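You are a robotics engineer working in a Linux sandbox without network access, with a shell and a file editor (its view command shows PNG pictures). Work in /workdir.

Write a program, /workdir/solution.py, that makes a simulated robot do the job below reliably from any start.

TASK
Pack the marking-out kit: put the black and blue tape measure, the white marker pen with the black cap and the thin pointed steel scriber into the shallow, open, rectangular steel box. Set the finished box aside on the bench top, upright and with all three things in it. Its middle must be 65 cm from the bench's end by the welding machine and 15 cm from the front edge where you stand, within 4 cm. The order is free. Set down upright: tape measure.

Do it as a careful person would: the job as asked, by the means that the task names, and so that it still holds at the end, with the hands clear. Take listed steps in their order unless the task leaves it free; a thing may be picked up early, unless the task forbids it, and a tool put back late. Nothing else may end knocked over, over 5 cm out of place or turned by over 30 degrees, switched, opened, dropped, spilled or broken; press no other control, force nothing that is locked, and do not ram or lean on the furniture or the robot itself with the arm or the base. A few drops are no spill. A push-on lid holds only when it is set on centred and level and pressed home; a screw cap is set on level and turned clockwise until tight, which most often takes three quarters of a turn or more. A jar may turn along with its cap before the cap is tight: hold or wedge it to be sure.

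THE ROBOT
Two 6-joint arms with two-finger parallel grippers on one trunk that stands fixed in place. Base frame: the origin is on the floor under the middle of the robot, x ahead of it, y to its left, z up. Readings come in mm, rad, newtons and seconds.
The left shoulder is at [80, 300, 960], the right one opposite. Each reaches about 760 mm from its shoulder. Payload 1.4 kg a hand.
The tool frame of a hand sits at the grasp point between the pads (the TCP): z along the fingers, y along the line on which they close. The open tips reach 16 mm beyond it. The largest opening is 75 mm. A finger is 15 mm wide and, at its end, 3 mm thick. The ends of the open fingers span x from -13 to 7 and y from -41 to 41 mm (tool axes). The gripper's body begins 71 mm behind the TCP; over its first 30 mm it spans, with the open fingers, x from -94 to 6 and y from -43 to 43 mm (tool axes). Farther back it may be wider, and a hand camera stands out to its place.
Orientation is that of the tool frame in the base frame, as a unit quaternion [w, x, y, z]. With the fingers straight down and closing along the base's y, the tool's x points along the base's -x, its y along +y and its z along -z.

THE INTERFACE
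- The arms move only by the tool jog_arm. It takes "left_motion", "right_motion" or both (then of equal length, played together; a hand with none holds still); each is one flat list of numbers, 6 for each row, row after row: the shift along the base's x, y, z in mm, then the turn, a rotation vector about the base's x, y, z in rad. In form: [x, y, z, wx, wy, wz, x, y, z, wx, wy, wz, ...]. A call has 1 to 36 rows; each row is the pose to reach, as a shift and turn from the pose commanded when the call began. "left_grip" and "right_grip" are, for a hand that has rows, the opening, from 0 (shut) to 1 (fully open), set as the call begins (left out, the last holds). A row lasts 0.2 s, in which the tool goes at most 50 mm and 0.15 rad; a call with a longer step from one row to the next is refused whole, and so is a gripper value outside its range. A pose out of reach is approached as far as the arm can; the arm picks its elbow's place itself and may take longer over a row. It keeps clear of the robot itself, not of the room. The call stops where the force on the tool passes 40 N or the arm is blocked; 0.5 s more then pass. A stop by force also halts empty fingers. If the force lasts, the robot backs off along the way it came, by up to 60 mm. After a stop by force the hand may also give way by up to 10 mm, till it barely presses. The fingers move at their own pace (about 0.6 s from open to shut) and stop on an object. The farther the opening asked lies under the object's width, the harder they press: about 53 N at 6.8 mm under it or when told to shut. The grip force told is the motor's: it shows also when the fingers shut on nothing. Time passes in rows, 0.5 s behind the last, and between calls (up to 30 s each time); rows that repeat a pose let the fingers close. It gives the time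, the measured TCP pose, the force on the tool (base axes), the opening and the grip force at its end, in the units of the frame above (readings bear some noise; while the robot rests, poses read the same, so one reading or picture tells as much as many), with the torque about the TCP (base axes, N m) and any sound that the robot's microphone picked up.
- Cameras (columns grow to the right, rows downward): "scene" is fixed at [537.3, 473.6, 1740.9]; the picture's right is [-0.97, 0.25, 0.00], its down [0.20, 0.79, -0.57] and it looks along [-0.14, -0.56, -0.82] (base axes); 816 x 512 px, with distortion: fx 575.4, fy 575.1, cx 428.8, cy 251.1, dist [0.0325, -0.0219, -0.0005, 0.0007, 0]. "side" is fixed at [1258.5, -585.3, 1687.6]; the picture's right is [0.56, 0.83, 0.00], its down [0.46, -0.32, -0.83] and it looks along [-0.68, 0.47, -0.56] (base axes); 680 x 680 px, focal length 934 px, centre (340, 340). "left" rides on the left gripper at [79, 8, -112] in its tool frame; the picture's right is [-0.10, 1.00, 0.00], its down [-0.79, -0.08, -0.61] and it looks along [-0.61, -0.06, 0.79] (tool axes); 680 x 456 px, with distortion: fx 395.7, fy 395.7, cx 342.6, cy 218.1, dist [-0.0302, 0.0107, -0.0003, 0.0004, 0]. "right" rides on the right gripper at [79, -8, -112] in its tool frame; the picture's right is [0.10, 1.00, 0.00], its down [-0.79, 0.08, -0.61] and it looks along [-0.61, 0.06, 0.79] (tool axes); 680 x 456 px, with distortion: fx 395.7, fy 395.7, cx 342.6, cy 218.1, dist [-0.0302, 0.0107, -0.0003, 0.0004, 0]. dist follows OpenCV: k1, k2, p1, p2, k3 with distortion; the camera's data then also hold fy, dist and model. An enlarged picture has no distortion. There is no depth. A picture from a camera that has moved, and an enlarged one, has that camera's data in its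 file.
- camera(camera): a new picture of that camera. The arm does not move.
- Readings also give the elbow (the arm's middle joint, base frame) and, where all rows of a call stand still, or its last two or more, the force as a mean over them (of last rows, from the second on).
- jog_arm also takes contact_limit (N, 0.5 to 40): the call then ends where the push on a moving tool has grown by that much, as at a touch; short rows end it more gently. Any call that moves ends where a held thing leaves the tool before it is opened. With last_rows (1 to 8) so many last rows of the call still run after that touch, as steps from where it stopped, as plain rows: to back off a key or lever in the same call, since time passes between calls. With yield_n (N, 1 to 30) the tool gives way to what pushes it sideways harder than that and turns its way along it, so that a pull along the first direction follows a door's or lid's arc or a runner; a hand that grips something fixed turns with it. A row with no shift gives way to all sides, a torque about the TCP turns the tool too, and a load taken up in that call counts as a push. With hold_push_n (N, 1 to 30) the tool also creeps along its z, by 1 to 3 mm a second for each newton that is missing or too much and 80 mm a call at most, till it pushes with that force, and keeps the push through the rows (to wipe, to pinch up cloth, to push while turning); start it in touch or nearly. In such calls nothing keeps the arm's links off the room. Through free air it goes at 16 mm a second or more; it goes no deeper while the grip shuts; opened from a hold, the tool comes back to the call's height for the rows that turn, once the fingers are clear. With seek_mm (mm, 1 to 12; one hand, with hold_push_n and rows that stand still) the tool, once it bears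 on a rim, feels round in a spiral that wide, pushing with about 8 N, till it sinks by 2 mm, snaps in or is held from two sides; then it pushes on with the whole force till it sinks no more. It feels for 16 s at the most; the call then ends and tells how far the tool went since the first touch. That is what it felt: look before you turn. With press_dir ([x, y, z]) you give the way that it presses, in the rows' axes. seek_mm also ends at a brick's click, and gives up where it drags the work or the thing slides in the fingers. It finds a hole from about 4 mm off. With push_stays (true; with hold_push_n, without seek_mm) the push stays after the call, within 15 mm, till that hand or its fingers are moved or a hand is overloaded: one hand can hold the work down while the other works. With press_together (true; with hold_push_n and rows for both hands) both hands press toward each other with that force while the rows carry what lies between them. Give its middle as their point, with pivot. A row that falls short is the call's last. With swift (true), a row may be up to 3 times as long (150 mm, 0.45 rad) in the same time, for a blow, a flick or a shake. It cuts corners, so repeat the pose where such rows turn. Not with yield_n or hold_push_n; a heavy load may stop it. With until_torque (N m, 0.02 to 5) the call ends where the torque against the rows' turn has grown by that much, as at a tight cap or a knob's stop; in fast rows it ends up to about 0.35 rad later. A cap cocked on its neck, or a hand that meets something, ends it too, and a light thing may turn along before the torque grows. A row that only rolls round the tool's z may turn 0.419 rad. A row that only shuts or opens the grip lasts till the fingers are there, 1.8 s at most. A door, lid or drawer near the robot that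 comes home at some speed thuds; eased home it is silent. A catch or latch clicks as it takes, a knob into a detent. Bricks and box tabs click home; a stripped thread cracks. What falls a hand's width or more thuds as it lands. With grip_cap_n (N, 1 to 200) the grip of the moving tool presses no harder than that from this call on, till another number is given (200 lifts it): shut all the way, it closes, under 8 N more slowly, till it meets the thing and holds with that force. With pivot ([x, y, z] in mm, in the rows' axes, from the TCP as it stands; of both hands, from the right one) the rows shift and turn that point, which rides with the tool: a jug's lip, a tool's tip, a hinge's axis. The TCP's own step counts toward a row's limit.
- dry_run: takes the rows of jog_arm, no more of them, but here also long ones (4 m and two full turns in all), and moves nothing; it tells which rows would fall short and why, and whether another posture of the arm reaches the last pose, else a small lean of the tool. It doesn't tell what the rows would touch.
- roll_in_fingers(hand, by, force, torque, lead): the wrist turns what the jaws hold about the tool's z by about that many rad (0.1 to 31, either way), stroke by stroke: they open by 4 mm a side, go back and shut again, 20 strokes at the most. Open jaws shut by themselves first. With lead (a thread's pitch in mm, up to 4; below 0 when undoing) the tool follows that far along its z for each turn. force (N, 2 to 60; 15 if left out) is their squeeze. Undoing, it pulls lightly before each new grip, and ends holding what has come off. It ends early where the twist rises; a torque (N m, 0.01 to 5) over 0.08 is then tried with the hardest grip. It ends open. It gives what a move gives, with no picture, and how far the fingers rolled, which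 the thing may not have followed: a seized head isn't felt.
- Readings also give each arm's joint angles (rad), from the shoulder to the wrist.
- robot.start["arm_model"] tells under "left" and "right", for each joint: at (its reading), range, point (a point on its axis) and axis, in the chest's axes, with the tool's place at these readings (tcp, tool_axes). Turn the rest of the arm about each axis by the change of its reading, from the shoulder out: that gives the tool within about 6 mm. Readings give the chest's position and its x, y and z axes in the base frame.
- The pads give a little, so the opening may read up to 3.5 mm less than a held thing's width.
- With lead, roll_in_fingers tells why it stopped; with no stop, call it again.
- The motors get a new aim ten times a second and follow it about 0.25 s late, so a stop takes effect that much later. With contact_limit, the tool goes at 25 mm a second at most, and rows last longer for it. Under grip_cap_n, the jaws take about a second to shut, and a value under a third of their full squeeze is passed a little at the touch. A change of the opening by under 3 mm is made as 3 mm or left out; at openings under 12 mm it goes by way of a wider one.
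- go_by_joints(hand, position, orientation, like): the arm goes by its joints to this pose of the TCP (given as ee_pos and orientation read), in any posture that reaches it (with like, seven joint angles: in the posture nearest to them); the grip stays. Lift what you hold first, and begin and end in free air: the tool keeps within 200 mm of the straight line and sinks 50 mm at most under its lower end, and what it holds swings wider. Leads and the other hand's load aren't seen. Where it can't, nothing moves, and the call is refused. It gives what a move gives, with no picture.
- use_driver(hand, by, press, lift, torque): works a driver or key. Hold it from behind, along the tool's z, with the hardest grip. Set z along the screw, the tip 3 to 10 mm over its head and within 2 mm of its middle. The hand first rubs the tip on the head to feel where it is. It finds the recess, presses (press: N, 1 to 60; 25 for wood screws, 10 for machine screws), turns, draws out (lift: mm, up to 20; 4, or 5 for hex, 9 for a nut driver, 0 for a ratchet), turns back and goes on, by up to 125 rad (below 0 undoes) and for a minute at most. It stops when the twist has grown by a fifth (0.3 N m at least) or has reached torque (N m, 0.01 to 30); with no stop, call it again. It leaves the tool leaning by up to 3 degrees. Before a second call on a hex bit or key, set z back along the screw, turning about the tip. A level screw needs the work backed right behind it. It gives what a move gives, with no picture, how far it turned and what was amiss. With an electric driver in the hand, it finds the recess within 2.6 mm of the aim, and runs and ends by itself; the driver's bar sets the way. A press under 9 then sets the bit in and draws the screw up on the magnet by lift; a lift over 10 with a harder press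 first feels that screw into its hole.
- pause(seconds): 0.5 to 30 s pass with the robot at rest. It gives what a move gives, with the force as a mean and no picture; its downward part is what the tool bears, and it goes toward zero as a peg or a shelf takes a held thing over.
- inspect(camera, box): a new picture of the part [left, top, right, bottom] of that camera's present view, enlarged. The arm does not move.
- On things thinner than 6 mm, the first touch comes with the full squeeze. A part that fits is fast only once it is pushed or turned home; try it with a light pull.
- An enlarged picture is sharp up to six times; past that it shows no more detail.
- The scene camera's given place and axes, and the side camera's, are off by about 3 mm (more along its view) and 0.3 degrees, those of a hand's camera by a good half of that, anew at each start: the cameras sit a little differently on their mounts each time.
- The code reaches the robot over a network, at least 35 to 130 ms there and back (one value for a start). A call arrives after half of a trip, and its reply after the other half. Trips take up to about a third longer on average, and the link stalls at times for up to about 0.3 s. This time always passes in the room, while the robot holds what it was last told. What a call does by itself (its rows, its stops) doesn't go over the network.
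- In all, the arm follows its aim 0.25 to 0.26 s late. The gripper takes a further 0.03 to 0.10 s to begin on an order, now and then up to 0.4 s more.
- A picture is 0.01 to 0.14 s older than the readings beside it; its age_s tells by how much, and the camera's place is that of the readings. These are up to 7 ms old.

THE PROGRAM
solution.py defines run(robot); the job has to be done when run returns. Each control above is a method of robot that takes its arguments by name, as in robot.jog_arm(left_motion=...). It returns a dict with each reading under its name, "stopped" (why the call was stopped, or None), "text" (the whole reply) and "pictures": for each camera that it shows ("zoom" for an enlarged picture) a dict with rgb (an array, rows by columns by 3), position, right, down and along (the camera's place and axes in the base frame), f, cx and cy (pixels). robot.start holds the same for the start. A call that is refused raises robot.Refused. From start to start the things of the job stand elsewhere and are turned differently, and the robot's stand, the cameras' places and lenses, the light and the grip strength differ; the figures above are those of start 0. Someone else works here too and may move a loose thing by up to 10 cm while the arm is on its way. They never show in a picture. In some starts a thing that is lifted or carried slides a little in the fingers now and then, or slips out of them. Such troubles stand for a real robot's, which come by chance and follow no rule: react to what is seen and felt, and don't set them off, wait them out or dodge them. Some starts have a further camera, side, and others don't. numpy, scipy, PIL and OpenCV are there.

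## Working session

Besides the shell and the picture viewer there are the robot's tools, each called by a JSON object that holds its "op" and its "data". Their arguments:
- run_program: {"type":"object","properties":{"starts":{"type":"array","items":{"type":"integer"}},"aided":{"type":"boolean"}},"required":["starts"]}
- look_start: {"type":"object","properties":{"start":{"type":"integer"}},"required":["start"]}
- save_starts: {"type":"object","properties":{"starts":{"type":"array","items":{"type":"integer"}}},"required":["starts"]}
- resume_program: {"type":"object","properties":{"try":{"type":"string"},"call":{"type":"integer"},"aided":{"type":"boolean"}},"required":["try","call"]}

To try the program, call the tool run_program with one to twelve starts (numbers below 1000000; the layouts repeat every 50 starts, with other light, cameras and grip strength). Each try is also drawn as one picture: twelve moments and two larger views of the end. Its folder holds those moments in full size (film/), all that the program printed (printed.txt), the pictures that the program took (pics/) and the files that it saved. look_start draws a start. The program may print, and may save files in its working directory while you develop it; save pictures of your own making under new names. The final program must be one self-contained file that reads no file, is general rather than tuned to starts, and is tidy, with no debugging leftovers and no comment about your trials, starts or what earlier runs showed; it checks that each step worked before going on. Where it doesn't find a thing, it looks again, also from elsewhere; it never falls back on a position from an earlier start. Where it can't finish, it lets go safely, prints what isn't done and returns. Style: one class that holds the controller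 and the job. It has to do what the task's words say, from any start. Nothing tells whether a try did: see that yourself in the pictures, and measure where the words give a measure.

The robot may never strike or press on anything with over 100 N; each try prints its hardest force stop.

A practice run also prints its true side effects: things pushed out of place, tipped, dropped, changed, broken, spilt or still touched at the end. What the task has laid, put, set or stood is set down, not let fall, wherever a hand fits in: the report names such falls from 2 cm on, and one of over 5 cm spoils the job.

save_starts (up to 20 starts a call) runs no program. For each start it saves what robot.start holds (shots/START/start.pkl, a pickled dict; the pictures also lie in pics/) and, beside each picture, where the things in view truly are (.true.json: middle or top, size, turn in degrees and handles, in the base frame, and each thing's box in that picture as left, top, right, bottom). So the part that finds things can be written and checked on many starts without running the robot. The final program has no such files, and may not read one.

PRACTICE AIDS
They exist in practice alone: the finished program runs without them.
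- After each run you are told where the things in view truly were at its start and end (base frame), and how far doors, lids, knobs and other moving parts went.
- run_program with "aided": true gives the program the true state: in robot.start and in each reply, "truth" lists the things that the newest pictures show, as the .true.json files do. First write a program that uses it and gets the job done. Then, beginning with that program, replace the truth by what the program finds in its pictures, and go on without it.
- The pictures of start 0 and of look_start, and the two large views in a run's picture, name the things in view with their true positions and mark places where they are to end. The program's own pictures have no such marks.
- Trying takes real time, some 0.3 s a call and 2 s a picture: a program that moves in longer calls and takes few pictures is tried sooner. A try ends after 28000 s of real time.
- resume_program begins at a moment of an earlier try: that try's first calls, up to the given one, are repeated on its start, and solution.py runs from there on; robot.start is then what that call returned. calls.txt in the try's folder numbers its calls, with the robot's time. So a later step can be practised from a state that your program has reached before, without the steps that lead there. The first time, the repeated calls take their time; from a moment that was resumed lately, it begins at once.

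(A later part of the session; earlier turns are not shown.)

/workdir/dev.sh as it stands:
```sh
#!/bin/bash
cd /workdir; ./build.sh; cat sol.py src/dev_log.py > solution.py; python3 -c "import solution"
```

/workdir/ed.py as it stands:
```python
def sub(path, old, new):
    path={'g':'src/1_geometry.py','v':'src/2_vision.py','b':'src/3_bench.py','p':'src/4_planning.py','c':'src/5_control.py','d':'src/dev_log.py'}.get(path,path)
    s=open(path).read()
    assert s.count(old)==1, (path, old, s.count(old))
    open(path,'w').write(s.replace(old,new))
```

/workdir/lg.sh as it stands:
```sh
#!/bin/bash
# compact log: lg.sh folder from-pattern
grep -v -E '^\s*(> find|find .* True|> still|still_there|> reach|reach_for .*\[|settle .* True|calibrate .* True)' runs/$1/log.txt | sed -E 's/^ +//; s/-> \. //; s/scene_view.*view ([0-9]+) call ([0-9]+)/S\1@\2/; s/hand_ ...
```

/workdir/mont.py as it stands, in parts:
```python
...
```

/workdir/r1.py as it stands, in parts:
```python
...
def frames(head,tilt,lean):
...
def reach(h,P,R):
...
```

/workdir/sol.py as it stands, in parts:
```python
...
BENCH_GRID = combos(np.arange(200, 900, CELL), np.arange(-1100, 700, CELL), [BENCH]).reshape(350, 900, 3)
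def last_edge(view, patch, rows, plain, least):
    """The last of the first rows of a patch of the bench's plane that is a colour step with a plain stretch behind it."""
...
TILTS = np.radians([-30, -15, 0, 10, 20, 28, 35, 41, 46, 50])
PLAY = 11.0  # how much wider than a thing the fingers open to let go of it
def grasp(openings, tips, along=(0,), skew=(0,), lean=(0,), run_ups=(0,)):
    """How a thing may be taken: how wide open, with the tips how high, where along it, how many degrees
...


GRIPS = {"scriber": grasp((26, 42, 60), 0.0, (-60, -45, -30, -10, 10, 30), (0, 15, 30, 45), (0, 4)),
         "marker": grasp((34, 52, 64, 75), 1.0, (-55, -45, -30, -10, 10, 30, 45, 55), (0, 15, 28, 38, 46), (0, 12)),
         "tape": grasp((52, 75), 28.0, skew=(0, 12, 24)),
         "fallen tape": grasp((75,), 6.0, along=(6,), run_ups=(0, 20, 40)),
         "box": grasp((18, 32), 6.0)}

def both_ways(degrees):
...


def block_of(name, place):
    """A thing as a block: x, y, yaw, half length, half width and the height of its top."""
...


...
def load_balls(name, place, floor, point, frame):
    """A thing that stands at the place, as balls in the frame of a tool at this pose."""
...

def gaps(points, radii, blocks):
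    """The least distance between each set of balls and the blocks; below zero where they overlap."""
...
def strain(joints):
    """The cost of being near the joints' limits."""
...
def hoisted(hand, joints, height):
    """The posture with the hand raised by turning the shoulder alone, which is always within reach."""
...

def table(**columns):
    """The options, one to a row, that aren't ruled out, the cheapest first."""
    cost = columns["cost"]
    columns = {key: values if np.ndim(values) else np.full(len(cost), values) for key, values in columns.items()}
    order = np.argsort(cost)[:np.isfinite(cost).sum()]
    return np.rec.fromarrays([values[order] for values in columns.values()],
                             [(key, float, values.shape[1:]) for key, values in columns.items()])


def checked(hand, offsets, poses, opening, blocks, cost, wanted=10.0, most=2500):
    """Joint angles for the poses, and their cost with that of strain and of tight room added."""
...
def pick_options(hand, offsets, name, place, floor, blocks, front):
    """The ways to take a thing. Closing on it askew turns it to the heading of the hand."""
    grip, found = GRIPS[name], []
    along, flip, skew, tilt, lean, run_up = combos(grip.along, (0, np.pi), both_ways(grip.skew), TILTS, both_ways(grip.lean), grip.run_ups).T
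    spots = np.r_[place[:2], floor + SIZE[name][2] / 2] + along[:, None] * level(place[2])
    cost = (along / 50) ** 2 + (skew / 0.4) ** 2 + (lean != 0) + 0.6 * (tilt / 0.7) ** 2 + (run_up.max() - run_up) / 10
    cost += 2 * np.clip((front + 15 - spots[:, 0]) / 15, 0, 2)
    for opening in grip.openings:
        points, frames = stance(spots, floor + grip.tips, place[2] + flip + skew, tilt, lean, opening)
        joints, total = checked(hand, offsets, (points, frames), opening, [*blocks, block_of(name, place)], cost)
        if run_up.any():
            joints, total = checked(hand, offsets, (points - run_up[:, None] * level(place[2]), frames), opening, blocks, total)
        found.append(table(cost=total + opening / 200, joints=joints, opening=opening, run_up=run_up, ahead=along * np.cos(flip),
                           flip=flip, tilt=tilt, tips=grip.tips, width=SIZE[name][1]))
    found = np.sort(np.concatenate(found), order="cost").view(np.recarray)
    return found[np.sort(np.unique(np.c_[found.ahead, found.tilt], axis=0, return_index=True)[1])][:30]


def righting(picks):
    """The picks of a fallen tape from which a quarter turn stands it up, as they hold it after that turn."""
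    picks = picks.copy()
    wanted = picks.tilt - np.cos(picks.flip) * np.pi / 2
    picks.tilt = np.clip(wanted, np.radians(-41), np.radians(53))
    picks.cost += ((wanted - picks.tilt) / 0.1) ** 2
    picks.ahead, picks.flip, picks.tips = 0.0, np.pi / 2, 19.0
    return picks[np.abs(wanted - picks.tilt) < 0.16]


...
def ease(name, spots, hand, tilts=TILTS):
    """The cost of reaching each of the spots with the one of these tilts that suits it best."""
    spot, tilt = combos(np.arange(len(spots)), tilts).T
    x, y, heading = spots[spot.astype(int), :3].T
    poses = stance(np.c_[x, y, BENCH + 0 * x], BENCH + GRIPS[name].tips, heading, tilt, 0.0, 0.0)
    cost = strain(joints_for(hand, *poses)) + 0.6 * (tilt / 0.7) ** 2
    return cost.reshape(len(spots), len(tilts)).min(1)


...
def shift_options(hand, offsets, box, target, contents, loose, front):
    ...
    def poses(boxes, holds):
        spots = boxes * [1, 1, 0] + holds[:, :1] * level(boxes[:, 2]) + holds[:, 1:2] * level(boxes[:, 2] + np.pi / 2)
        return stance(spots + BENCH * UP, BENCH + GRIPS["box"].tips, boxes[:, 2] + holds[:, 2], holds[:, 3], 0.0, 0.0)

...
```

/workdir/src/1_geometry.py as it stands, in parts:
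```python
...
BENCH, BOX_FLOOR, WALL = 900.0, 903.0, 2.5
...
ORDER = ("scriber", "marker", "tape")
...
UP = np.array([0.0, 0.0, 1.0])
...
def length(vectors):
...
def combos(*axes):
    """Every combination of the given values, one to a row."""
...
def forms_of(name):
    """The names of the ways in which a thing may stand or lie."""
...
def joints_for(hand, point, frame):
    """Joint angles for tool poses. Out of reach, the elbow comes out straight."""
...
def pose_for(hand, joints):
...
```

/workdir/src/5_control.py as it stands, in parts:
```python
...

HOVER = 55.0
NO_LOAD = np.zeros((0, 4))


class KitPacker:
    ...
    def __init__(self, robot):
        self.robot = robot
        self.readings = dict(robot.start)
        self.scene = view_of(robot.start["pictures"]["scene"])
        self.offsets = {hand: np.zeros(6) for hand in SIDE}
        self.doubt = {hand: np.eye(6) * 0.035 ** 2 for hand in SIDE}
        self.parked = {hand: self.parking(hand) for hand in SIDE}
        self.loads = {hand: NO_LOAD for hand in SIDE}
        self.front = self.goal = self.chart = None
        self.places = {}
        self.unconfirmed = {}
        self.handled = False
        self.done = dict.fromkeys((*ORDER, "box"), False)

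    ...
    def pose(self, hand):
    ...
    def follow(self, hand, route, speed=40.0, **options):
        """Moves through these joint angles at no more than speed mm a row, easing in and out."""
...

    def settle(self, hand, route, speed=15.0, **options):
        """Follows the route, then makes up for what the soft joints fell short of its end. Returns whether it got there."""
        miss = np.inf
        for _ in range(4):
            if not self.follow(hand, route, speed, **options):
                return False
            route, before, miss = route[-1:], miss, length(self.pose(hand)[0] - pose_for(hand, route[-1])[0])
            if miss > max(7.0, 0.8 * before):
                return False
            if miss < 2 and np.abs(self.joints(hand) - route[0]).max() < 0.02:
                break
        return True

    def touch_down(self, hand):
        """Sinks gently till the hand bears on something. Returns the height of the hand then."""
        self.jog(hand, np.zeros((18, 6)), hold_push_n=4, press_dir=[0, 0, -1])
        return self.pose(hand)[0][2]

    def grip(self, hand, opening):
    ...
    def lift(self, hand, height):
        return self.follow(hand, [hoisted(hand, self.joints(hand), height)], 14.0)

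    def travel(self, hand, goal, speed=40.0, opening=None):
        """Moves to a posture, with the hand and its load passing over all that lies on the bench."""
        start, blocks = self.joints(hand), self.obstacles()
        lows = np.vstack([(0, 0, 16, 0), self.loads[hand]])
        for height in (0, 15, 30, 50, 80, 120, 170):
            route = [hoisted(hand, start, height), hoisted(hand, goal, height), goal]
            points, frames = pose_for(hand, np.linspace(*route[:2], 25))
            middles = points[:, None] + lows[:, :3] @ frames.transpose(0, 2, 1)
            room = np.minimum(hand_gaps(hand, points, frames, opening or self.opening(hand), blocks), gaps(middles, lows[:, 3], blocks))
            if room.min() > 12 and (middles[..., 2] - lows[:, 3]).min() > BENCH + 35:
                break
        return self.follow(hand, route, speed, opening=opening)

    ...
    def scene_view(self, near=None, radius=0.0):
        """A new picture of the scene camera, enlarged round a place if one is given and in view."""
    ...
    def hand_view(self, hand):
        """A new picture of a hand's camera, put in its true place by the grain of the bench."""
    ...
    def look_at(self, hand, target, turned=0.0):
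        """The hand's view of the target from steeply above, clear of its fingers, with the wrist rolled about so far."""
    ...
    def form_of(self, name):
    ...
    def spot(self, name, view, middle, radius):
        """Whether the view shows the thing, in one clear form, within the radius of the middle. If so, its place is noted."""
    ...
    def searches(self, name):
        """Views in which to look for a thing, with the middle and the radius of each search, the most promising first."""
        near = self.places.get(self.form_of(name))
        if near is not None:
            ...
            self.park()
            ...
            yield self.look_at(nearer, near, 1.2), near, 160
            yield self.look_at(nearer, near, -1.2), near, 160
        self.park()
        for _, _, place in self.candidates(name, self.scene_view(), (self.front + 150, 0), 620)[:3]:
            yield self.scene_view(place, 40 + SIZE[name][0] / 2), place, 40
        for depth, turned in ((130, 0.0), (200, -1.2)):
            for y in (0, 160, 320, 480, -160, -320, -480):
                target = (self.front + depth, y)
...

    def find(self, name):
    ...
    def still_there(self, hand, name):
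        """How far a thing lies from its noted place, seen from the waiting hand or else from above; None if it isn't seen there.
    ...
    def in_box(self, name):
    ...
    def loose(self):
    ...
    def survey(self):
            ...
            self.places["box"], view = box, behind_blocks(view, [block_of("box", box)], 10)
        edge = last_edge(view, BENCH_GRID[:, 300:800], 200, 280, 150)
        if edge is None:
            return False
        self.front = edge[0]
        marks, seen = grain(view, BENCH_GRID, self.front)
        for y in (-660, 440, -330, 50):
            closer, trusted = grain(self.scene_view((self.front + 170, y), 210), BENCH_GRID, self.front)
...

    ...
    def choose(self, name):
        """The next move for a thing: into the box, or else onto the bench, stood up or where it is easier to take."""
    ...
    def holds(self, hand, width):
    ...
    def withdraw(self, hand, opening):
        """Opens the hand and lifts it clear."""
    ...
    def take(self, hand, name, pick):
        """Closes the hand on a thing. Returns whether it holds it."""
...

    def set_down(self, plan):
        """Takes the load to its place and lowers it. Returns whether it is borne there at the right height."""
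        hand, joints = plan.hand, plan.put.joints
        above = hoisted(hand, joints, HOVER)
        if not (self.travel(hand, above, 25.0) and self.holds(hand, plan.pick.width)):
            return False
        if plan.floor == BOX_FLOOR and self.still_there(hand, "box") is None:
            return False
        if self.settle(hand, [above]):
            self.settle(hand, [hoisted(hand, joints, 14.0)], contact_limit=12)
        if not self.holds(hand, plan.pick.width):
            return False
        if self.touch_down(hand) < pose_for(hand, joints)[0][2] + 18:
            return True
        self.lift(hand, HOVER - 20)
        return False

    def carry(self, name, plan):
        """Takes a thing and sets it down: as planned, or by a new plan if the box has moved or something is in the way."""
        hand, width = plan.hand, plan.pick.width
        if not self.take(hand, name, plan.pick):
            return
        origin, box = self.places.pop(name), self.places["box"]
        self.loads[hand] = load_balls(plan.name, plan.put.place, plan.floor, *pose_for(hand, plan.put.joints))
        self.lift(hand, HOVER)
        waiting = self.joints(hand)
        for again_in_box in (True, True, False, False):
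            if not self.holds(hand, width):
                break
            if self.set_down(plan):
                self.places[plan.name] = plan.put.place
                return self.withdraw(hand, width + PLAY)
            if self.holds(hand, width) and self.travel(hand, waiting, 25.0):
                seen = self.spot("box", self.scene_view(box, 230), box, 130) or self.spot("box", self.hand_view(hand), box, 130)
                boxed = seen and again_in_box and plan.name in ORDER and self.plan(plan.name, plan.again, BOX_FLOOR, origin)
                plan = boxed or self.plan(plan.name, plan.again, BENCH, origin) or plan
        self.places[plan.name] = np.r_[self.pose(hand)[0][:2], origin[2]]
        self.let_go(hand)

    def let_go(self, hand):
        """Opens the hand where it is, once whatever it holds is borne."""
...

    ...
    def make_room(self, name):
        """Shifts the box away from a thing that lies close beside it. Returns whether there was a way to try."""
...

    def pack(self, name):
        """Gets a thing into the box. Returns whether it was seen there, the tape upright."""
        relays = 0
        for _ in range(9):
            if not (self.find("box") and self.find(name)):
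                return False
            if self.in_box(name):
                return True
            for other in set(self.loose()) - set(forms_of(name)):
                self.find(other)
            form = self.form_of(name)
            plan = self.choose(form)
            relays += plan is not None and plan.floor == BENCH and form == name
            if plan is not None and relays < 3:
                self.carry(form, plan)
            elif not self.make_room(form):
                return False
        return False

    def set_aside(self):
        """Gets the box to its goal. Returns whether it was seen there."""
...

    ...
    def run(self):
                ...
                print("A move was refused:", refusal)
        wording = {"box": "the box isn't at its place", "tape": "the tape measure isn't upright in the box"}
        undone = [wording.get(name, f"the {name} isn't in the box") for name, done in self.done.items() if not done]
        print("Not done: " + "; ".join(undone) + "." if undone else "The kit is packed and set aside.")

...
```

```bash
cd /workdir; cat p2.py; cat vw.py; cat ev.py; ls runs | tail -30
```

```text
from sol import *
from common import load
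from multiprocessing import Pool
import sys,time
def tp(t): return np.r_[t['centre'][:2],np.radians(t['yaw'])]
def mk(i):
    s,T=load(i); j=KitPacker.__new__(KitPacker); j.front=T['edge']+10; j.goal=np.array([j.front+150,T['end']+650])
    j.places={n:tp(T[n]) for n in ('box',)+ORDER}; j.offsets={h:np.zeros(6) for h in SIDE}
    return j
def free(j,n,p):
    o=outlines(n,p[None]); ob=[block_of(m,q) for m,q in j.places.items() if m!=n]
    return gaps(o,0.,ob)[0]>8 and o[...,0].min()>j.front+3 and o[...,0].max()<j.front+FREE_DEPTH and all(gaps(outlines(m,q[None]),0.,[block_of(n,p)])[0]>8 for m,q in j.places.items() if m!=n)
def shift(j,target,out):
    inside,outside=([block_of(n,j.places[n]) for n in names] for names in (j.contents(),j.loose()))
    P=[(o,h) for h in SIDE for o in shift_options(h,np.zeros(6),j.places['box'],target,inside,outside,j.front)[:1]]
    if not P: out.append('bNONE'+str(j.places['box'].round(1))); return False
    o,h=min(P,key=lambda p:p[0].cost); out.append('b%s%.0f'%(h[0].upper(),o.cost)); j.note('box',o.place); return True
def pack(j,n,out):
    for _ in range(5):
        f=j.form_of(n)
        if j.in_box(n): return True
        p=j.choose(f)
        if p is None and 'room' not in out and f in j.loose() and gaps(outlines("box", j.places['box'][None]), 0.0, [block_of(f,j.places[f])])[0] < 50:
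            out.append('room')
            if shift(j,away_from(block_of(f,j.places[f]),j.places['box'],j.front),out): continue
        if p is None: out.append(f[0]+'NONE'+str(j.places[f].round(1))); return False
        out.append('%s%s%s%.0f'%(f[0],p.hand[0].upper(),'>' if p.floor>900 else '^' if p.name!=f else '~',p.put.cost))
        del j.places[f]; j.places[p.name]=p.put.place
    return j.in_box(n)
def one(a):
    i,mode,seed=a; j=mk(i); out=[]; rng=np.random.default_rng(i*100+seed); t0=time.time(); ok=True
    for n in ORDER:
        if mode=='fallen' and n=='tape':
            a=j.places.pop('tape')
            while True:
                p=np.r_[a[:2]+(j.places['box'][:2]-a[:2])*rng.uniform(0,.8)+rng.normal(0,25,2),rng.uniform(0,6.28)]
                if free(j,'fallen tape',p): break
            j.places['fallen tape']=p
        if mode=='moved' and n==ORDER[seed%3] or mode=='box' and n=='scriber':
            m='box' if mode=='box' else n
            for _ in range(100):
                p=j.places[m]+np.r_[level(rng.uniform(0,6.28))[:2]*rng.uniform(50,100),rng.normal(0,.3)]
                if free(j,m,p): j.places[m]=p; break
        ok&=pack(j,n,out)
    for _ in range(4):
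        if length(j.places['box'][:2]-j.goal)<14: break
        if not shift(j,j.goal,out): ok=False; break
    return ok,'%2d %d '%(i,j.front)+' '.join(out)+' %.0fs'%(time.time()-t0)
if __name__=='__main__':
    with Pool(2) as p: R=p.map(one,[(i,sys.argv[1],s) for i in range(50) for s in range(int(sys.argv[2]))])
    print(sum(r[0] for r in R),len(R),'relays',sum('~' in r[1] for r in R))
    for ok,t in R:
        if not ok or len(sys.argv)>3: print('  ' if ok else 'XX',t)
import pickle,sys,numpy as np,cv2
from sol import *
from mont import mont
def load_views(folder):
    out=[]
    for n,d,T,P,front in pickle.load(open(f'/workdir/runs/{folder}/views.pkl','rb')):
        out.append((n,d,T,P,front))
    return out
def mk(d):
    rgb=cv2.imdecode(d['colour'],1).astype(np.float32); c=np.log(rgb+8)
    return SimpleNamespace(eye=d['eye'],axes=d['axes'],lens=d['lens'],colour=c,light=np.log(rgb.mean(2)+8),blue=c[...,2]-c[...,:2].mean(2),hidden=cv2.imdecode(d['hidden'],0))
def draw(e,what='P'):
    n,d,T,P,front=e; v=mk(d); im=cv2.imdecode(d['colour'],1)[:,:,::-1].copy()
    for name,p in (P if what=='P' else T).items():
        if name in SIZE:
            u=pixels(v,placed(p[None,:3],np.array([(-1,-1,0),(1,-1,0),(1,1,0),(-1,1,0)])*np.array(SIZE[name])/2+[0,0,930 if name=='box' else 903]))[0]
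            if abs(u).max()<3000: cv2.polylines(im,[u.astype(np.int32)],True,(0,0,255) if what=='P' else (0,255,0),1)
    return im
if __name__=='__main__':
    ims=[];labs=[];C={}
    for a in sys.argv[3:]:
        f,ks=a.split(':'); V=load_views(f)
        for k in ks.split(','): ims.append(draw(V[int(k)])); labs.append(f[9:]+':'+k)
    mont(ims,int(sys.argv[1]),int(sys.argv[2]),'v/a.png',labs)
from vw import *
import glob,os
from multiprocessing import Pool
cv2.setNumThreads(1)
def one(a):
    f,name=a; out=[]
    for k,(n,d,T,P,front) in enumerate(load_views(f)):
        if k<5 or name not in T or front is None: continue
        v=mk(d); t=T[name]; j=KitPacker.__new__(KitPacker); j.front=front; j.places=dict(P)
        lying=name=='tape' and t[3]<925
        g=placed(t[None,:3],combos(np.linspace(-.5,.5,7)*SIZE[name][0],np.linspace(-.5,.5,3)*SIZE[name][1],[900+SIZE[name][2]*.6]))
        if name in P and length(P[name][:2]-t[:2])>40 or name not in P and k>18: continue
        w=j.without_others(v,name)
        vis=np.isfinite(look_up(layer(w,w.light,1,g[0,0]),pixels(w,g))).mean()
        if vis<0.6: continue
        steep=unit(v.eye-g[0,0])[2]
        if name=='tape':
            A,B=('fallen tape','tape') if lying else ('tape','fallen tape')
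            r=search(w,A,t[:2],45,(0,999)); other=search(w,B,t[:2],45,(0,999))[0][0]
        else:
            r=search(w,name,t[:2],70,(0,999)); other=max([x[0] for x in r if length(x[1][:2]-t[:2])>35 or abs(wrap(x[1][2]-t[2],np.pi))>0.3],default=0)
        e=r[0][1]-t[:3]
        out.append((f,k,n[0],lying,j.in_box(name),round(vis,2),round(steep,2),round(r[0][0],2),round(other,2),int(length(e[:2])),int(np.degrees(wrap(e[2],np.pi)))))
    return out
if __name__=='__main__':
    name=sys.argv[1]; F=[os.path.basename(os.path.dirname(p)) for pat in sys.argv[3:] for p in glob.glob(f'runs/{pat}/views.pkl')]
    with Pool(2) as p: R=sum(p.map(one,[(f,name) for f in F]),[])
    for key in sorted({r[2:5] for r in R}):
        S=np.array([r[7:] for r in R if r[2:5]==key],float)
        print(key,len(S),'true',np.percentile(S[:,0],[0,10,50]).round(2),'other',np.percentile(S[:,1],[50,90,100]).round(2),'margin',np.percentile(S[:,0]-S[:,1],[0,10]).round(2),'yaw',np.percentile(abs(S[:,3]),[50,90,100]).round())
    for r in sorted(R,key=lambda r:min(r[7]-SURE[name],r[7]-r[8]))[:int(sys.argv[2])]: print(*r)
005_start0
006_start3
007_start3
008_start0
008_start3
008_start6
009_start14
009_start2
009_start25
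009_start42
009_start57
009_start63
010_start0
011_start1
011_start17
011_start25
011_start3
011_start5
011_start7
012_start0
013_start104
013_start108
013_start109
013_start110
013_start111
013_start114
013_start3
013_start7
014_start104
015_start104
```

```bash
cd /workdir; rm -rf src_bak2; cp -r src src_bak2; cat > /tmp/e.py <<'EOF'
from ed import sub
# settle / lift
s=open('src/5_control.py').read()
a=s.index('    def settle('); b=s.index('    def touch_down(')
s=s[:a]+'''    def settle(self, hand, route, speed=15.0, slack=2.0):
        """Follows the route, then makes up for what the soft joints fell short of its end. Returns whether it got there."""
        for _ in range(6):
            if not self.follow(hand, route, speed):
                return False
            route, miss = route[-1:], length(self.pose(hand)[0] - pose_for(hand, route[-1])[0])
            there = miss < slack and np.abs(self.joints(hand) - route[0]).max() < 0.01 * slack
            if there or length(self.readings[hand + "_ft_force"]) > 22:
                break
        return miss < slack + 5

'''+s[b:]
a=s.index('    def set_down('); b=s.index('    def let_go(')
s=s[:a]+'''    def set_down(self, plan):
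        """Takes the load to its place and lowers it. Returns whether it is borne there, still held, at a fitting height."""
        hand, joints, slide = plan.hand, plan.put.joints, SLIDE[plan.name]
        above = hoisted(hand, joints, HOVER + slide)
        if not (self.travel(hand, above, 25.0, headroom=35 + slide) and self.holds(hand, plan.pick.width)):
            return False
        if plan.floor == BOX_FLOOR and self.still_there(hand, "box") is None:
            return False
        if self.settle(hand, [above], slack=4.0):
            self.settle(hand, [raised(hand, joints, 16 + slide)])
        if not self.holds(hand, plan.pick.width):
            return False
        if self.touch_down(hand) < pose_for(hand, joints)[0][2] + 20 + slide and self.holds(hand, plan.pick.width):
            return True
        self.lift(hand, HOVER - 15)
        return False

    def carry(self, name, plan):
        """Takes a thing and sets it down: as planned, or by a new plan if the box has moved or something is in the way."""
        hand, width = plan.hand, plan.pick.width
        if not self.take(hand, name, plan.pick):
            return
        origin, box = self.places.pop(name), self.places["box"]
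        self.laid -= set(forms_of(name))
        self.loads[hand] = load_balls(plan.name, plan.put.place, plan.floor, *pose_for(hand, plan.put.joints))
        waiting = hoisted(hand, self.joints(hand), HOVER + SLIDE[plan.name])
        self.settle(hand, [waiting], slack=10.0)
        for again_in_box in (True, True, False, False):
            if not self.holds(hand, width):
                break
            if self.set_down(plan):
                self.places[plan.name] = plan.put.place
                self.laid.add(plan.name)
                return self.withdraw(hand, width + PLAY)
            if self.holds(hand, width) and self.travel(hand, waiting, 25.0, headroom=35 + SLIDE[plan.name]):
                seen = self.spot("box", self.scene_view(box, 230), box, 130) or self.spot("box", self.hand_view(hand), box, 130)
                boxed = seen and again_in_box and plan.name in ORDER and self.plan(plan.name, plan.again, BOX_FLOOR, origin)
                plan = boxed or self.plan(plan.name, plan.again, BENCH, origin) or plan
        self.places[plan.name] = np.r_[self.pose(hand)[0][:2], origin[2]]
        self.let_go(hand)

'''+s[b:]
a=s.index('    def pack('); b=s.index('    def set_aside(')
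s=s[:a]+'''    def pack(self, name):
        """Gets a thing into the box; one that fell in is set down anew. Returns whether it was seen there, the tape upright."""
        relays = 0
        for tries_left in range(11, -1, -1):
            if not (self.find("box") and self.find(name)):
                return False
            if not tries_left or self.in_box(name) and name in self.laid:
                break
            for other in set(self.loose()) - set(forms_of(name)):
                self.find(other)
            form = self.form_of(name)
            plan = self.choose(form)
            relays += plan is not None and plan.floor == BENCH and form == name
            if plan is not None and relays < 3:
                self.carry(form, plan)
            elif not self.make_room(form):
                break
        return self.in_box(name)

'''+s[b:]
open('src/5_control.py','w').write(s)
sub('c','''        return self.follow(hand, [hoisted(hand, self.joints(hand), height)], 14.0)''','''        return self.settle(hand, [hoisted(hand, self.joints(hand), height)], slack=10.0)''')
sub('c','speed=40.0, opening=None):','speed=40.0, opening=None, headroom=35.0):')
sub('c','.min() > BENCH + 35:','.min() > BENCH + headroom:')
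sub('c','np.zeros((18, 6)), hold_push_n','np.zeros((22, 6)), hold_push_n')
sub('c','''HOVER = 55.0
''','''HOVER = 55.0
SLIDE = {"scriber": 0.0, "marker": 0.0, "tape": 26.0, "fallen tape": 10.0}  # allowance for a load that slid down in the fingers
''')
sub('c','''        self.unconfirmed = {}
''','''        self.unconfirmed = {}
        self.laid = set()
''')
sub('c','''            yield self.look_at(nearer, near, -1.2), near, 160
''','''            yield self.look_at(nearer, near, -1.2), near, 160
            if name in self.laid and self.in_box(name):
                return
''')
sub('c','(0, 160, 320, 480, -160, -320, -480)','(0, -160, 160, -320, -480, 320, 480)')
sub('c','''        wording = {"box": "the box isn't at its place", "tape": "the tape measure isn't upright in the box"}
        undone = [wording.get(name, f"the {name} isn't in the box")''','''        wording = {"box": "the box isn't seen at its place", "tape": "the tape measure isn't seen upright in the box"}
        undone = [wording.get(name, f"the {name} isn't seen in the box")''')
sub('c','''        edge = last_edge(view, BENCH_GRID[:, 300:800], 200, 280, 150)
        if edge is None:
''','''        edge = last_edge(view, BENCH_GRID[:, 300:800], 200, 280, 150)
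        for y in (0, -250, 250):
            if edge is None:
                edge = last_edge(self.scene_view((480, y), 300), BENCH_GRID[:, 300:800], 200, 280, 100)
        if edge is None:
''')
# planning
sub('p','''def table(''','''def raised(hand, joints, height):
    """The posture with the hand straight above, or hoisted where that is out of reach."""
    point, frame = pose_for(hand, joints)
    above = joints_for(hand, point + height * UP, frame)
    return above if np.isfinite(strain(above)) else hoisted(hand, joints, height)


def table(''')
sub('p','grasp((26, 42, 60), 0.0,','grasp((26, 42, 60), (0,),')
sub('p','grasp((34, 52, 64, 75), 1.0,','grasp((34, 52, 64, 75), (1,),')
sub('p','grasp((52, 75), 28.0,','grasp((52, 75), (28, 38),')
sub('p','grasp((75,), 6.0, along=(6,),','grasp((75,), (6,), along=(12,),')
sub('p','grasp((18, 32), 6.0)','grasp((18, 32), (6,))')
sub('p','''    along, flip, skew, tilt, lean, run_up = combos(grip.along, (0, np.pi), both_ways(grip.skew), TILTS, both_ways(grip.lean), grip.run_ups).T
''','''    along, flip, skew, tilt, lean, run_up, tips = combos(grip.along, (0, np.pi), both_ways(grip.skew), TILTS,
                                                         both_ways(grip.lean), grip.run_ups, grip.tips).T
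''')
sub('p','''+ (run_up.max() - run_up) / 10
    cost += 2 *''','''+ (run_up.max() - run_up) / 10
    cost += (tips - tips.min()) / 3 + 2 *''')
sub('p','''floor + grip.tips, place[2] + flip + skew, tilt, lean, opening)
        joints, total = checked(hand, offsets, (points, frames), opening, [*blocks, block_of(name, place)], cost)
''','''floor + tips, place[2] + flip + skew, tilt, lean, opening)
        between = points[:, None] + combos((-4, 4), np.linspace(-opening / 2, opening / 2, 14), [13]) @ frames.transpose(0, 2, 1)
        total = cost + np.where(gaps(between, 6.0, blocks) < 0, np.inf, 0)
        joints, total = checked(hand, offsets, (points, frames), opening, [*blocks, block_of(name, place)], total)
''')
sub('p','tips=grip.tips, width','tips=tips, width')
sub('p','np.pi / 2, 19.0','np.pi / 2, 13.0')
sub('p','BENCH + GRIPS[name].tips, heading','BENCH + GRIPS[name].tips[0], heading')
sub('p','BENCH + GRIPS["box"].tips, boxes','BENCH + GRIPS["box"].tips[0], boxes')
EOF
python3 /tmp/e.py 2>&1 || PYTHONPATH=. python3 /tmp/e.py; ./dev.sh; time python3 p2.py none 1; python3 p2.py fallen 1
```

```text
50 50 relays 0
42 50 relays 22
XX  2 460 sL>2 mL>3 room bL2 fNONE[ 631.2 -144.7    2.4] bNONE[612.   60.   -3.1] 4s
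XX  3 360 sL>1 mL>3 room bR1 fNONE[ 582.7 -164.2    5. ] bR19 bR12 bNONE[ 472.2 -122.2    1.6] 5s
XX  6 460 sL>1 mL>3 fNONE[ 645.8 -181.6    5.5] bR7 bNONE[599.2 -62.2   3.1] 4s
XX 16 460 sL>2 mL>5 fNONE[ 635.  -240.5    5.1] bR17 bR11 bNONE[ 598.8 -134.1   -2.8] 4s
XX 17 460 sL>1 mL>8 room bR2 fNONE[ 607.6 -186.3    1.8] bR24 bNONE[560.8 -38.    0.9] 4s
XX 20 510 sL>3 mL>4 fR~17 fR~17 fR~17 fR~17 fR~17 bR4 5s
XX 25 510 sL>2 mL>9 fR~17 fR~17 fR~17 fR~17 fR~17 bR6 4s
XX 35 360 sL>1 mL>2 fNONE[ 576.7 -196.7    5.1] bR22 bNONE[496.2 -44.   -1.3] 4s
real	1m42.221s
user	2m54.532s
sys	0m2.690s
```

{"op": "run_program", "data": {"starts": [7,104,110,111,3,120,121,122], "aided": true}}

```text
start 7: the program ran to its end; ended at 354 s after 155 calls; force stops 0; side effects: none; picture: runs/016_start7/film.png
truly, at the start (base frame, mm): tape measure middle [551.0, -149.0, 933.0], turned -56.0 degrees; steel tray top [551.0, -6.0, 903.0], turned 180.0 degrees; scriber middle [520.0, 363.0, 905.0], turned 8.0 degrees; steel tray middle [551.0, -6.0, 915.0], turned 180.0 degrees; marker pen middle [720.0, 187.0, 909.0], turned -161.0 degrees; front strip on the welding bench top [600.0, -20.0, 900.0], turned -90.0 degrees
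truly, at the end (base frame, mm): tape measure middle [618.0, -129.0, 937.0], turned 0.0 degrees; steel tray top [611.0, -100.0, 903.0], turned -180.0 degrees; scriber middle [627.0, -83.0, 908.0], turned -6.0 degrees; steel tray middle [611.0, -100.0, 915.0], turned -180.0 degrees; marker pen middle [776.0, 165.0, 909.0], turned -122.0 degrees; front strip on the welding bench top [600.0, -20.0, 900.0], turned -90.0 degrees
Not done: the marker isn't seen in the box.

start 104: the program ran to its end; ended at 374 s after 195 calls; force stops 0; side effects: none; picture: runs/016_start104/film.png
truly, at the start (base frame, mm): tape measure middle [531.0, -299.0, 933.0], turned 38.0 degrees; steel tray top [517.0, -108.0, 903.0], turned -170.0 degrees; scriber middle [532.0, 266.0, 905.0], turned 69.0 degrees; steel tray middle [517.0, -108.0, 915.0], turned -170.0 degrees; marker pen middle [612.0, 118.0, 909.0], turned 155.0 degrees; front strip on the welding bench top [500.0, -120.0, 900.0], turned -90.0 degrees
truly, at the end (base frame, mm): tape measure middle [566.0, -175.0, 937.0], turned -25.0 degrees; steel tray top [507.0, -209.0, 903.0], turned -174.0 degrees; scriber middle [535.0, -211.0, 908.0], turned -32.0 degrees; steel tray middle [507.0, -209.0, 915.0], turned -174.0 degrees; marker pen middle [471.0, -222.0, 913.0], turned 148.0 degrees; front strip on the welding bench top [500.0, -120.0, 900.0], turned -90.0 degrees
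The kit is packed and set aside.

start 110: the program ran to its end; ended at 346 s after 159 calls; force stops 0; side effects: none; picture: runs/016_start110/film.png
truly, at the start (base frame, mm): tape measure middle [585.0, -254.0, 933.0], turned 43.0 degrees; steel tray top [418.0, 32.0, 903.0], turned 89.0 degrees; scriber middle [503.0, 236.0, 905.0], turned -180.0 degrees; steel tray middle [418.0, 32.0, 915.0], turned 89.0 degrees; marker pen middle [573.0, 34.0, 909.0], turned 136.0 degrees; front strip on the welding bench top [500.0, -120.0, 900.0], turned -90.0 degrees
truly, at the end (base frame, mm): tape measure middle [559.0, -138.0, 937.0], turned 89.0 degrees; steel tray top [511.0, -199.0, 903.0], turned 89.0 degrees; scriber middle [524.0, -194.0, 908.0], turned 96.0 degrees; steel tray middle [511.0, -199.0, 915.0], turned 89.0 degrees; marker pen middle [506.0, -230.0, 912.0], turned 96.0 degrees; front strip on the welding bench top [500.0, -120.0, 900.0], turned -90.0 degrees
The kit is packed and set aside.

start 111: the program ran to its end; ended at 382 s after 175 calls; force stops 0; side effects: none; picture: runs/016_start111/film.png
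truly, at the start (base frame, mm): tape measure middle [605.0, -276.0, 933.0], turned 29.0 degrees; steel tray top [527.0, -60.0, 903.0], turned 103.0 degrees; scriber middle [522.0, 225.0, 905.0], turned -50.0 degrees; steel tray middle [527.0, -60.0, 915.0], turned 103.0 degrees; marker pen middle [689.0, 132.0, 909.0], turned 94.0 degrees; front strip on the welding bench top [600.0, -120.0, 900.0], turned -90.0 degrees
truly, at the end (base frame, mm): tape measure middle [609.0, -275.0, 937.0], turned -18.0 degrees; steel tray top [614.0, -201.0, 903.0], turned 87.0 degrees; scriber middle [615.0, -178.0, 908.0], turned -72.0 degrees; steel tray middle [614.0, -201.0, 915.0], turned 87.0 degrees; marker pen middle [650.0, -178.0, 912.0], turned 100.0 degrees; front strip on the welding bench top [600.0, -120.0, 900.0], turned -90.0 degrees
The kit is packed and set aside.

start 3: the program ran to its end; ended at 362 s after 171 calls; force stops 0; side effects: none; picture: runs/016_start3/film.png
truly, at the start (base frame, mm): tape measure middle [593.0, -185.0, 933.0], turned -145.0 degrees; steel tray top [445.0, -64.0, 903.0], turned 90.0 degrees; scriber middle [493.0, 182.0, 905.0], turned -146.0 degrees; steel tray middle [445.0, -64.0, 915.0], turned 90.0 degrees; marker pen middle [616.0, 114.0, 909.0], turned -97.0 degrees; front strip on the welding bench top [500.0, -120.0, 900.0], turned -90.0 degrees
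truly, at the end (base frame, mm): tape measure middle [494.0, -283.0, 937.0], turned -180.0 degrees; steel tray top [513.0, -205.0, 903.0], turned 91.0 degrees; scriber middle [537.0, -194.0, 908.0], turned 98.0 degrees; steel tray middle [513.0, -205.0, 915.0], turned 91.0 degrees; marker pen middle [494.0, -189.0, 913.0], turned -78.0 degrees; front strip on the welding bench top [500.0, -120.0, 900.0], turned -90.0 degrees
The kit is packed and set aside.

start 120: the program ran to its end; ended at 418 s after 199 calls; force stops 0; side effects: none; picture: runs/016_start120/film.png
truly, at the start (base frame, mm): tape measure middle [620.0, -237.0, 933.0], turned 7.0 degrees; steel tray top [586.0, -5.0, 903.0], turned 106.0 degrees; scriber middle [600.0, 230.0, 905.0], turned -90.0 degrees; steel tray middle [586.0, -5.0, 915.0], turned 106.0 degrees; marker pen middle [647.0, 258.0, 909.0], turned -75.0 degrees; front strip on the welding bench top [650.0, -70.0, 900.0], turned -90.0 degrees
truly, at the end (base frame, mm): tape measure middle [671.0, -221.0, 937.0], turned 16.0 degrees; steel tray top [658.0, -155.0, 903.0], turned 108.0 degrees; scriber middle [655.0, -116.0, 908.0], turned -49.0 degrees; steel tray middle [658.0, -155.0, 915.0], turned 108.0 degrees; marker pen middle [620.0, -143.0, 914.0], turned -65.0 degrees; front strip on the welding bench top [650.0, -70.0, 900.0], turned -90.0 degrees
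The kit is packed and set aside.

start 121: the program ran to its end; ended at 329 s after 154 calls; force stops 0; side effects: none; picture: runs/016_start121/film.png
truly, at the start (base frame, mm): tape measure middle [437.0, -364.0, 933.0], turned 57.0 degrees; steel tray top [450.0, -20.0, 903.0], turned -90.0 degrees; scriber middle [527.0, 128.0, 905.0], turned -174.0 degrees; steel tray middle [450.0, -20.0, 915.0], turned -90.0 degrees; marker pen middle [553.0, 242.0, 909.0], turned -93.0 degrees; front strip on the welding bench top [500.0, -120.0, 900.0], turned -90.0 degrees; cotton rag middle [762.0, -582.0, 901.0], its own corners [[637.0, -484.0, 901.0], [663.0, -701.0, 901.0], [879.0, -677.0, 901.0], [856.0, -460.0, 901.0]], 100% lying open
truly, at the end (base frame, mm): tape measure middle [532.0, -261.0, 937.0], turned 16.0 degrees; steel tray top [511.0, -191.0, 903.0], turned -89.0 degrees; scriber middle [522.0, -168.0, 908.0], turned 106.0 degrees; steel tray middle [511.0, -191.0, 915.0], turned -89.0 degrees; marker pen middle [491.0, -175.0, 913.0], turned -81.0 degrees; front strip on the welding bench top [500.0, -120.0, 900.0], turned -90.0 degrees
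The kit is packed and set aside.

start 122: the program ran to its end; ended at 341 s after 151 calls; force stops 0; side effects: none; picture: runs/016_start122/film.png
truly, at the start (base frame, mm): tape measure middle [567.0, -262.0, 933.0], turned 29.0 degrees; steel tray top [489.0, -69.0, 903.0], turned -9.0 degrees; scriber middle [403.0, 277.0, 905.0], turned -59.0 degrees; steel tray middle [489.0, -69.0, 915.0], turned -9.0 degrees; marker pen middle [512.0, 171.0, 909.0], turned -95.0 degrees; front strip on the welding bench top [500.0, -120.0, 900.0], turned -90.0 degrees
truly, at the end (base frame, mm): tape measure middle [435.0, -221.0, 937.0], turned 82.0 degrees; steel tray top [510.0, -210.0, 903.0], turned -9.0 degrees; scriber middle [509.0, -188.0, 908.0], turned -16.0 degrees; steel tray middle [510.0, -210.0, 915.0], turned -9.0 degrees; marker pen middle [522.0, -237.0, 913.0], turned -24.0 degrees; front strip on the welding bench top [500.0, -120.0, 900.0], turned -90.0 degrees
The kit is packed and set aside.
```

```bash
cd /workdir; ./lg.sh 016_start7 'pack marker' 700 | head -40; grep -c 'left the tool' runs/016_*/log.txt
```

```text
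> pack marker call 59|S27@61|c box r130 0.83 0.81 0.72 [557.9, -6.0, -0.0] err [7.0, 0.0, -0.0] z915|S28@62|c marker r130 0.82 0.74 0.55 [729.7, 185.9, 3.5] err [10.0, -1.0, 1.0] z909|S29@63|c tape r130 0.92 0.86 0.81 rival 0.54 [557.1, -147.2, 2.2] err [6.0, 2.0, 1.0] z933
plan marker 903.00 [729.7, 185.9, 3.5] cost 6.2 left pick 2.4 tilt 50 ahead -55 open 52 put [542.9, -5.9, 9.3]
> carry marker . call 63|calibrate left -> False [2.2, 3.2, -4.0, 2.3, -0.4, 0.4]|Hl30@65|refined marker 0.24 [27.3, 0.8, -6.9]|S31@66|refined marker 0.83 [0.0, 0.0, 0.0]|grip left 52.00 -> True F [-3.3, 2.8, -1.5] open 52.0 call 67|touch [1.4, 2.0, -13.4] F [3.4, -3.5, 6.0]|grip left 0.00 -> True F [-3.0, 1.3, 0.7] open 0.0 call 73|grip left 52.00 -> True F [-3.4, 0.1, 1.4] open 51.3 call 74|carry marker -> None |S32@78|c box r130 0.83 0.80 0.77 [557.9, -6.0, -0.0] err [7.0, 0.0, -0.0] z915|S33@79|c marker r130 0.53 0.52 0.52 [803.7, 204.4, 5.2] err [28.0, 39.0, 58.0] z909|Hl34@81|c marker r160 0.76 0.49 0.43 [779.7, 168.0, 4.1] err [4.0, 3.0, -2.0] z909|S35@83|c tape r130 0.92 0.85 0.84 ri
plan marker 903.00 [779.7, 168.0, 4.1] -> None 
plan marker 900.00 [779.7, 168.0, 4.1] -> None |pack marker -> False 
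> pack tape call 83|S36@84|c box r130 0.83 0.80 0.78 [557.9, -5.4, -0.0] err [7.0, 1.0, -0.0] z915|S37@85|c tape r130 0.92 0.84 0.84 rival 0.54 [557.1, -147.2, 2.2] err [6.0, 2.0, 1.0] z933|S38@86|c marker r130 0.61 0.52 0.51 [785.5, 163.6, 4.2] err [9.0, -1.0, 2.0] z909|Hl39@88|c marker r160 0.79 0.57 0.46 [780.2, 167.7, 4.1] err [4.0, 3.0, -2.0] z909
plan tape 903.00 [557.1, -147.2, 2.2] cost 1.3 right pick 1.3 tilt 41 ahead 0 open 75 put [557.7, -35.4, 3.1]
> carry tape . call 88|Hr40@91|refined tape 0.74 [3.9, 4.3, 9.7]|grip right 75.00 -> True F [-4.7, -4.9, -2.9] open 75.0 call 92|grip right 0.00 -> True F [-1.3, 1.0, -0.1] open 31.9 call 99|Hr41@103|refined box 0.66 [-4.3, 6.66, -2.81]|touch [7.5, 3.5, 1.1] F [7.8, 5.4, 3.0]|set_down -> True |grip right 43.00 -> True F [3.5, 3.2, 1.3] open 42.8 call 109|carry tape -> None |S42@112|c box r130 0.83 0.83 0.79 [557.9, -5.4, 3.1] err [7.0, 1.0, -0.0] z915|Hr43@114|c tape r70 0.78 0.78 0.64 rival 0.59 [567.7, -26.9, -0.0] err [10.0, 8.0, 0.0] z937|pack tape -> True 
> set_aside call 114|S44@116|c box r130 0.83 0.80 0.76 [557.9, -5.4, -0.0] err [7.0, 1.0, -0.0] z915
> shift_box [617.0, -90.0] call 116|Hr45@118|refined box 0.55 [7.8, -1.9, 0.0]|S46@119|refined box 0.84 [0.0, 0.0, 0.0]|grip right 32.00 -> True F [-1.9, -2.9, -0.3] open 32.5 call 120|grip right 0.00 -> True F [0.0, 0.5, 1.4] open 2.9 call 131|grip right 32.00 -> True F [3.1, 1.5, -0.4] open 31.8 call 138|shift_box [617.0, -90.0] -> True |S47@141|c box r130 0.86 0.81 0.75 [617.6, -96.6, 0.0] err [7.0, 3.0, 0.0] z915|set_aside -> True 
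> pack scriber call 141|S48@142|c box r130 0.87 0.87 0.74 [617.4, -96.6, 3.1] err [6.0, 3.0, 0.0] z915|Hr49@144|c scriber r70 0.68 0.64 0.42 [613.7, -78.1, 3.0] err [-13.0, 5.0, -1.0] z908|pack scriber -> True 
> pack marker call 144|S50@146|c box r130 0.85 0.85 0.75 [617.4, -96.6, 0.0] err [6.0, 3.0, 0.0] z915|S51@147|c marker r130 0.61 0.55 0.49 [785.0, 162.7, 4.2] err [9.0, -2.0, 2.0] z909|Hl52@149|c marker r160 0.79 0.57 0.45 [780.7, 167.4, 4.1] err [5.0, 2.0, -2.0] z909
plan marker 903.00 [780.7, 167.4, 4.1] -> None 
plan marker 900.00 [780.7, 167.4, 4.1] -> None |pack marker -> False 
> pack tape call 149|S53@151|c box r130 0.85 0.85 0.75 [617.4, -96.6, 0.0] err [6.0, 3.0, 0.0] z915|Hr54@153|c tape r70 0.89 0.88 0.61f rival 0.61 [626.9, -122.0, 3.1] err [9.0, 7.0, -2.0] z937|pack tape -> True 
> set_aside call 153|S55@155|c box r130 0.86 0.86 0.75 [617.9, -96.6, 3.1] err [7.0, 3.0, 0.0] z915|set_aside -> True 
END {'scriber': True, 'marker': False, 'tape': True, 'box': np.True_} calls 155|

runs/016_start104/log.txt:1
runs/016_start110/log.txt:0
runs/016_start111/log.txt:0
runs/016_start120/log.txt:0
runs/016_start121/log.txt:0
runs/016_start122/log.txt:0
runs/016_start3/log.txt:1
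runs/016_start7/log.txt:0
```

View /workdir/runs/016_start7/film.png

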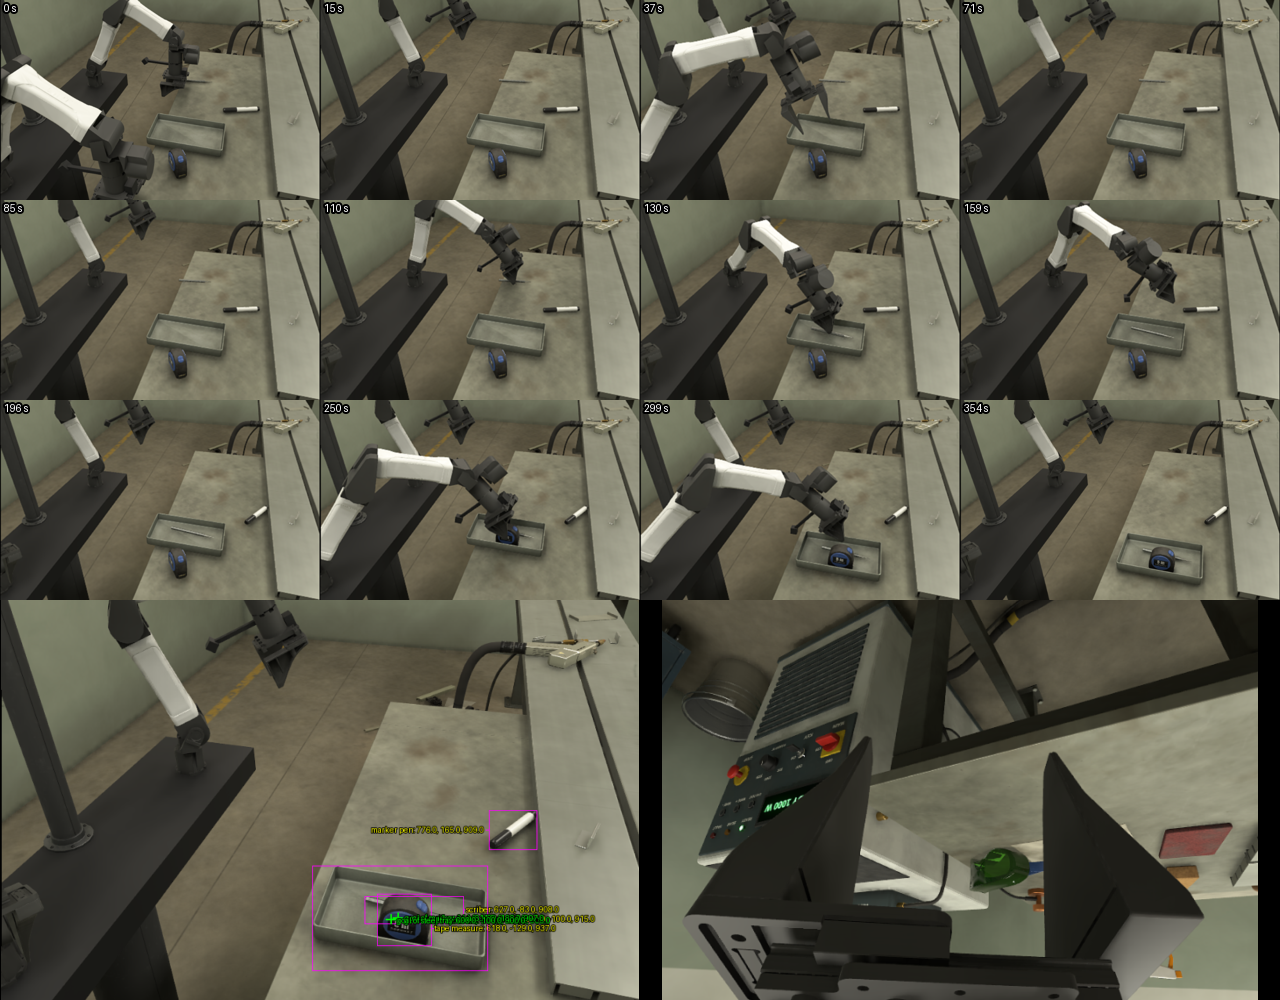

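```bash
cd /workdir; python3 vw.py 2 640 016_start7:28,30,31,33; sed -n '/carry marker/,/carry marker ->/p' runs/016_start7/log.txt | cut -c1-200; grep -n calibrate runs/016_start7/log.txt | grep left
```

```text
   > carry marker . call 63
     > reach_for left marker [-0.32, 0.99, 0.79, 0.61, 0.49, -0.47] 52.00 call 63
       > still_there left marker call 64
         calibrate left -> False [2.2, 3.2, -4.0, 2.3, -0.4, 0.4]
         hand_view left -> . view 30 call 65
         refined marker 0.24 [27.3, 0.8, -6.9]
         scene_view [729.7, 185.9, 3.5] 97.50 -> . view 31 call 66
         refined marker 0.83 [0.0, 0.0, 0.0]
       still_there left marker -> [0.0, 0.0, 0.0] 
       grip left 52.00 -> True F [-3.3, 2.8, -1.5] open 52.0 call 67
       settle left -> True miss [0.97, 0.11, 0.7]
       settle left -> True miss [-1.13, 1.6, -0.28]
     reach_for left marker 52.00 -> [-0.32, 0.99, 0.79, 0.61, 0.49, -0.47] 
     touch [1.4, 2.0, -13.4] F [3.4, -3.5, 6.0]
     grip left 0.00 -> True F [-3.0, 1.3, 0.7] open 0.0 call 73
     grip left 52.00 -> True F [-3.4, 0.1, 1.4] open 51.3 call 74
     settle left -> True miss [-0.65, 1.0, -2.59]
   carry marker -> None 
7:   calibrate left -> True [0.5, 1.1, -1.2, -0.6, 0.7, -0.6]
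9:   calibrate left -> True [0.6, 1.2, -0.6, -0.1, 1.1, -0.3]
65:         calibrate left -> True [1.0, 2.8, -3.3, 1.2, 0.3, -0.6]
77:       calibrate left -> True [2.1, 2.8, -4.4, 2.0, -1.2, 1.1]
93:     calibrate left -> True [2.2, 3.2, -4.0, 2.3, -0.4, 0.4]
115:         calibrate left -> False [2.2, 3.2, -4.0, 2.3, -0.4, 0.4]
137:     calibrate left -> True [0.8, 3.1, -4.8, 1.9, 0.1, -0.7]
160:     calibrate left -> True [0.1, 3.4, -5.0, 1.7, 1.1, -0.8]
249:     calibrate left -> True [-0.1, 3.5, -5.2, 1.8, 1.5, -1.0]
```

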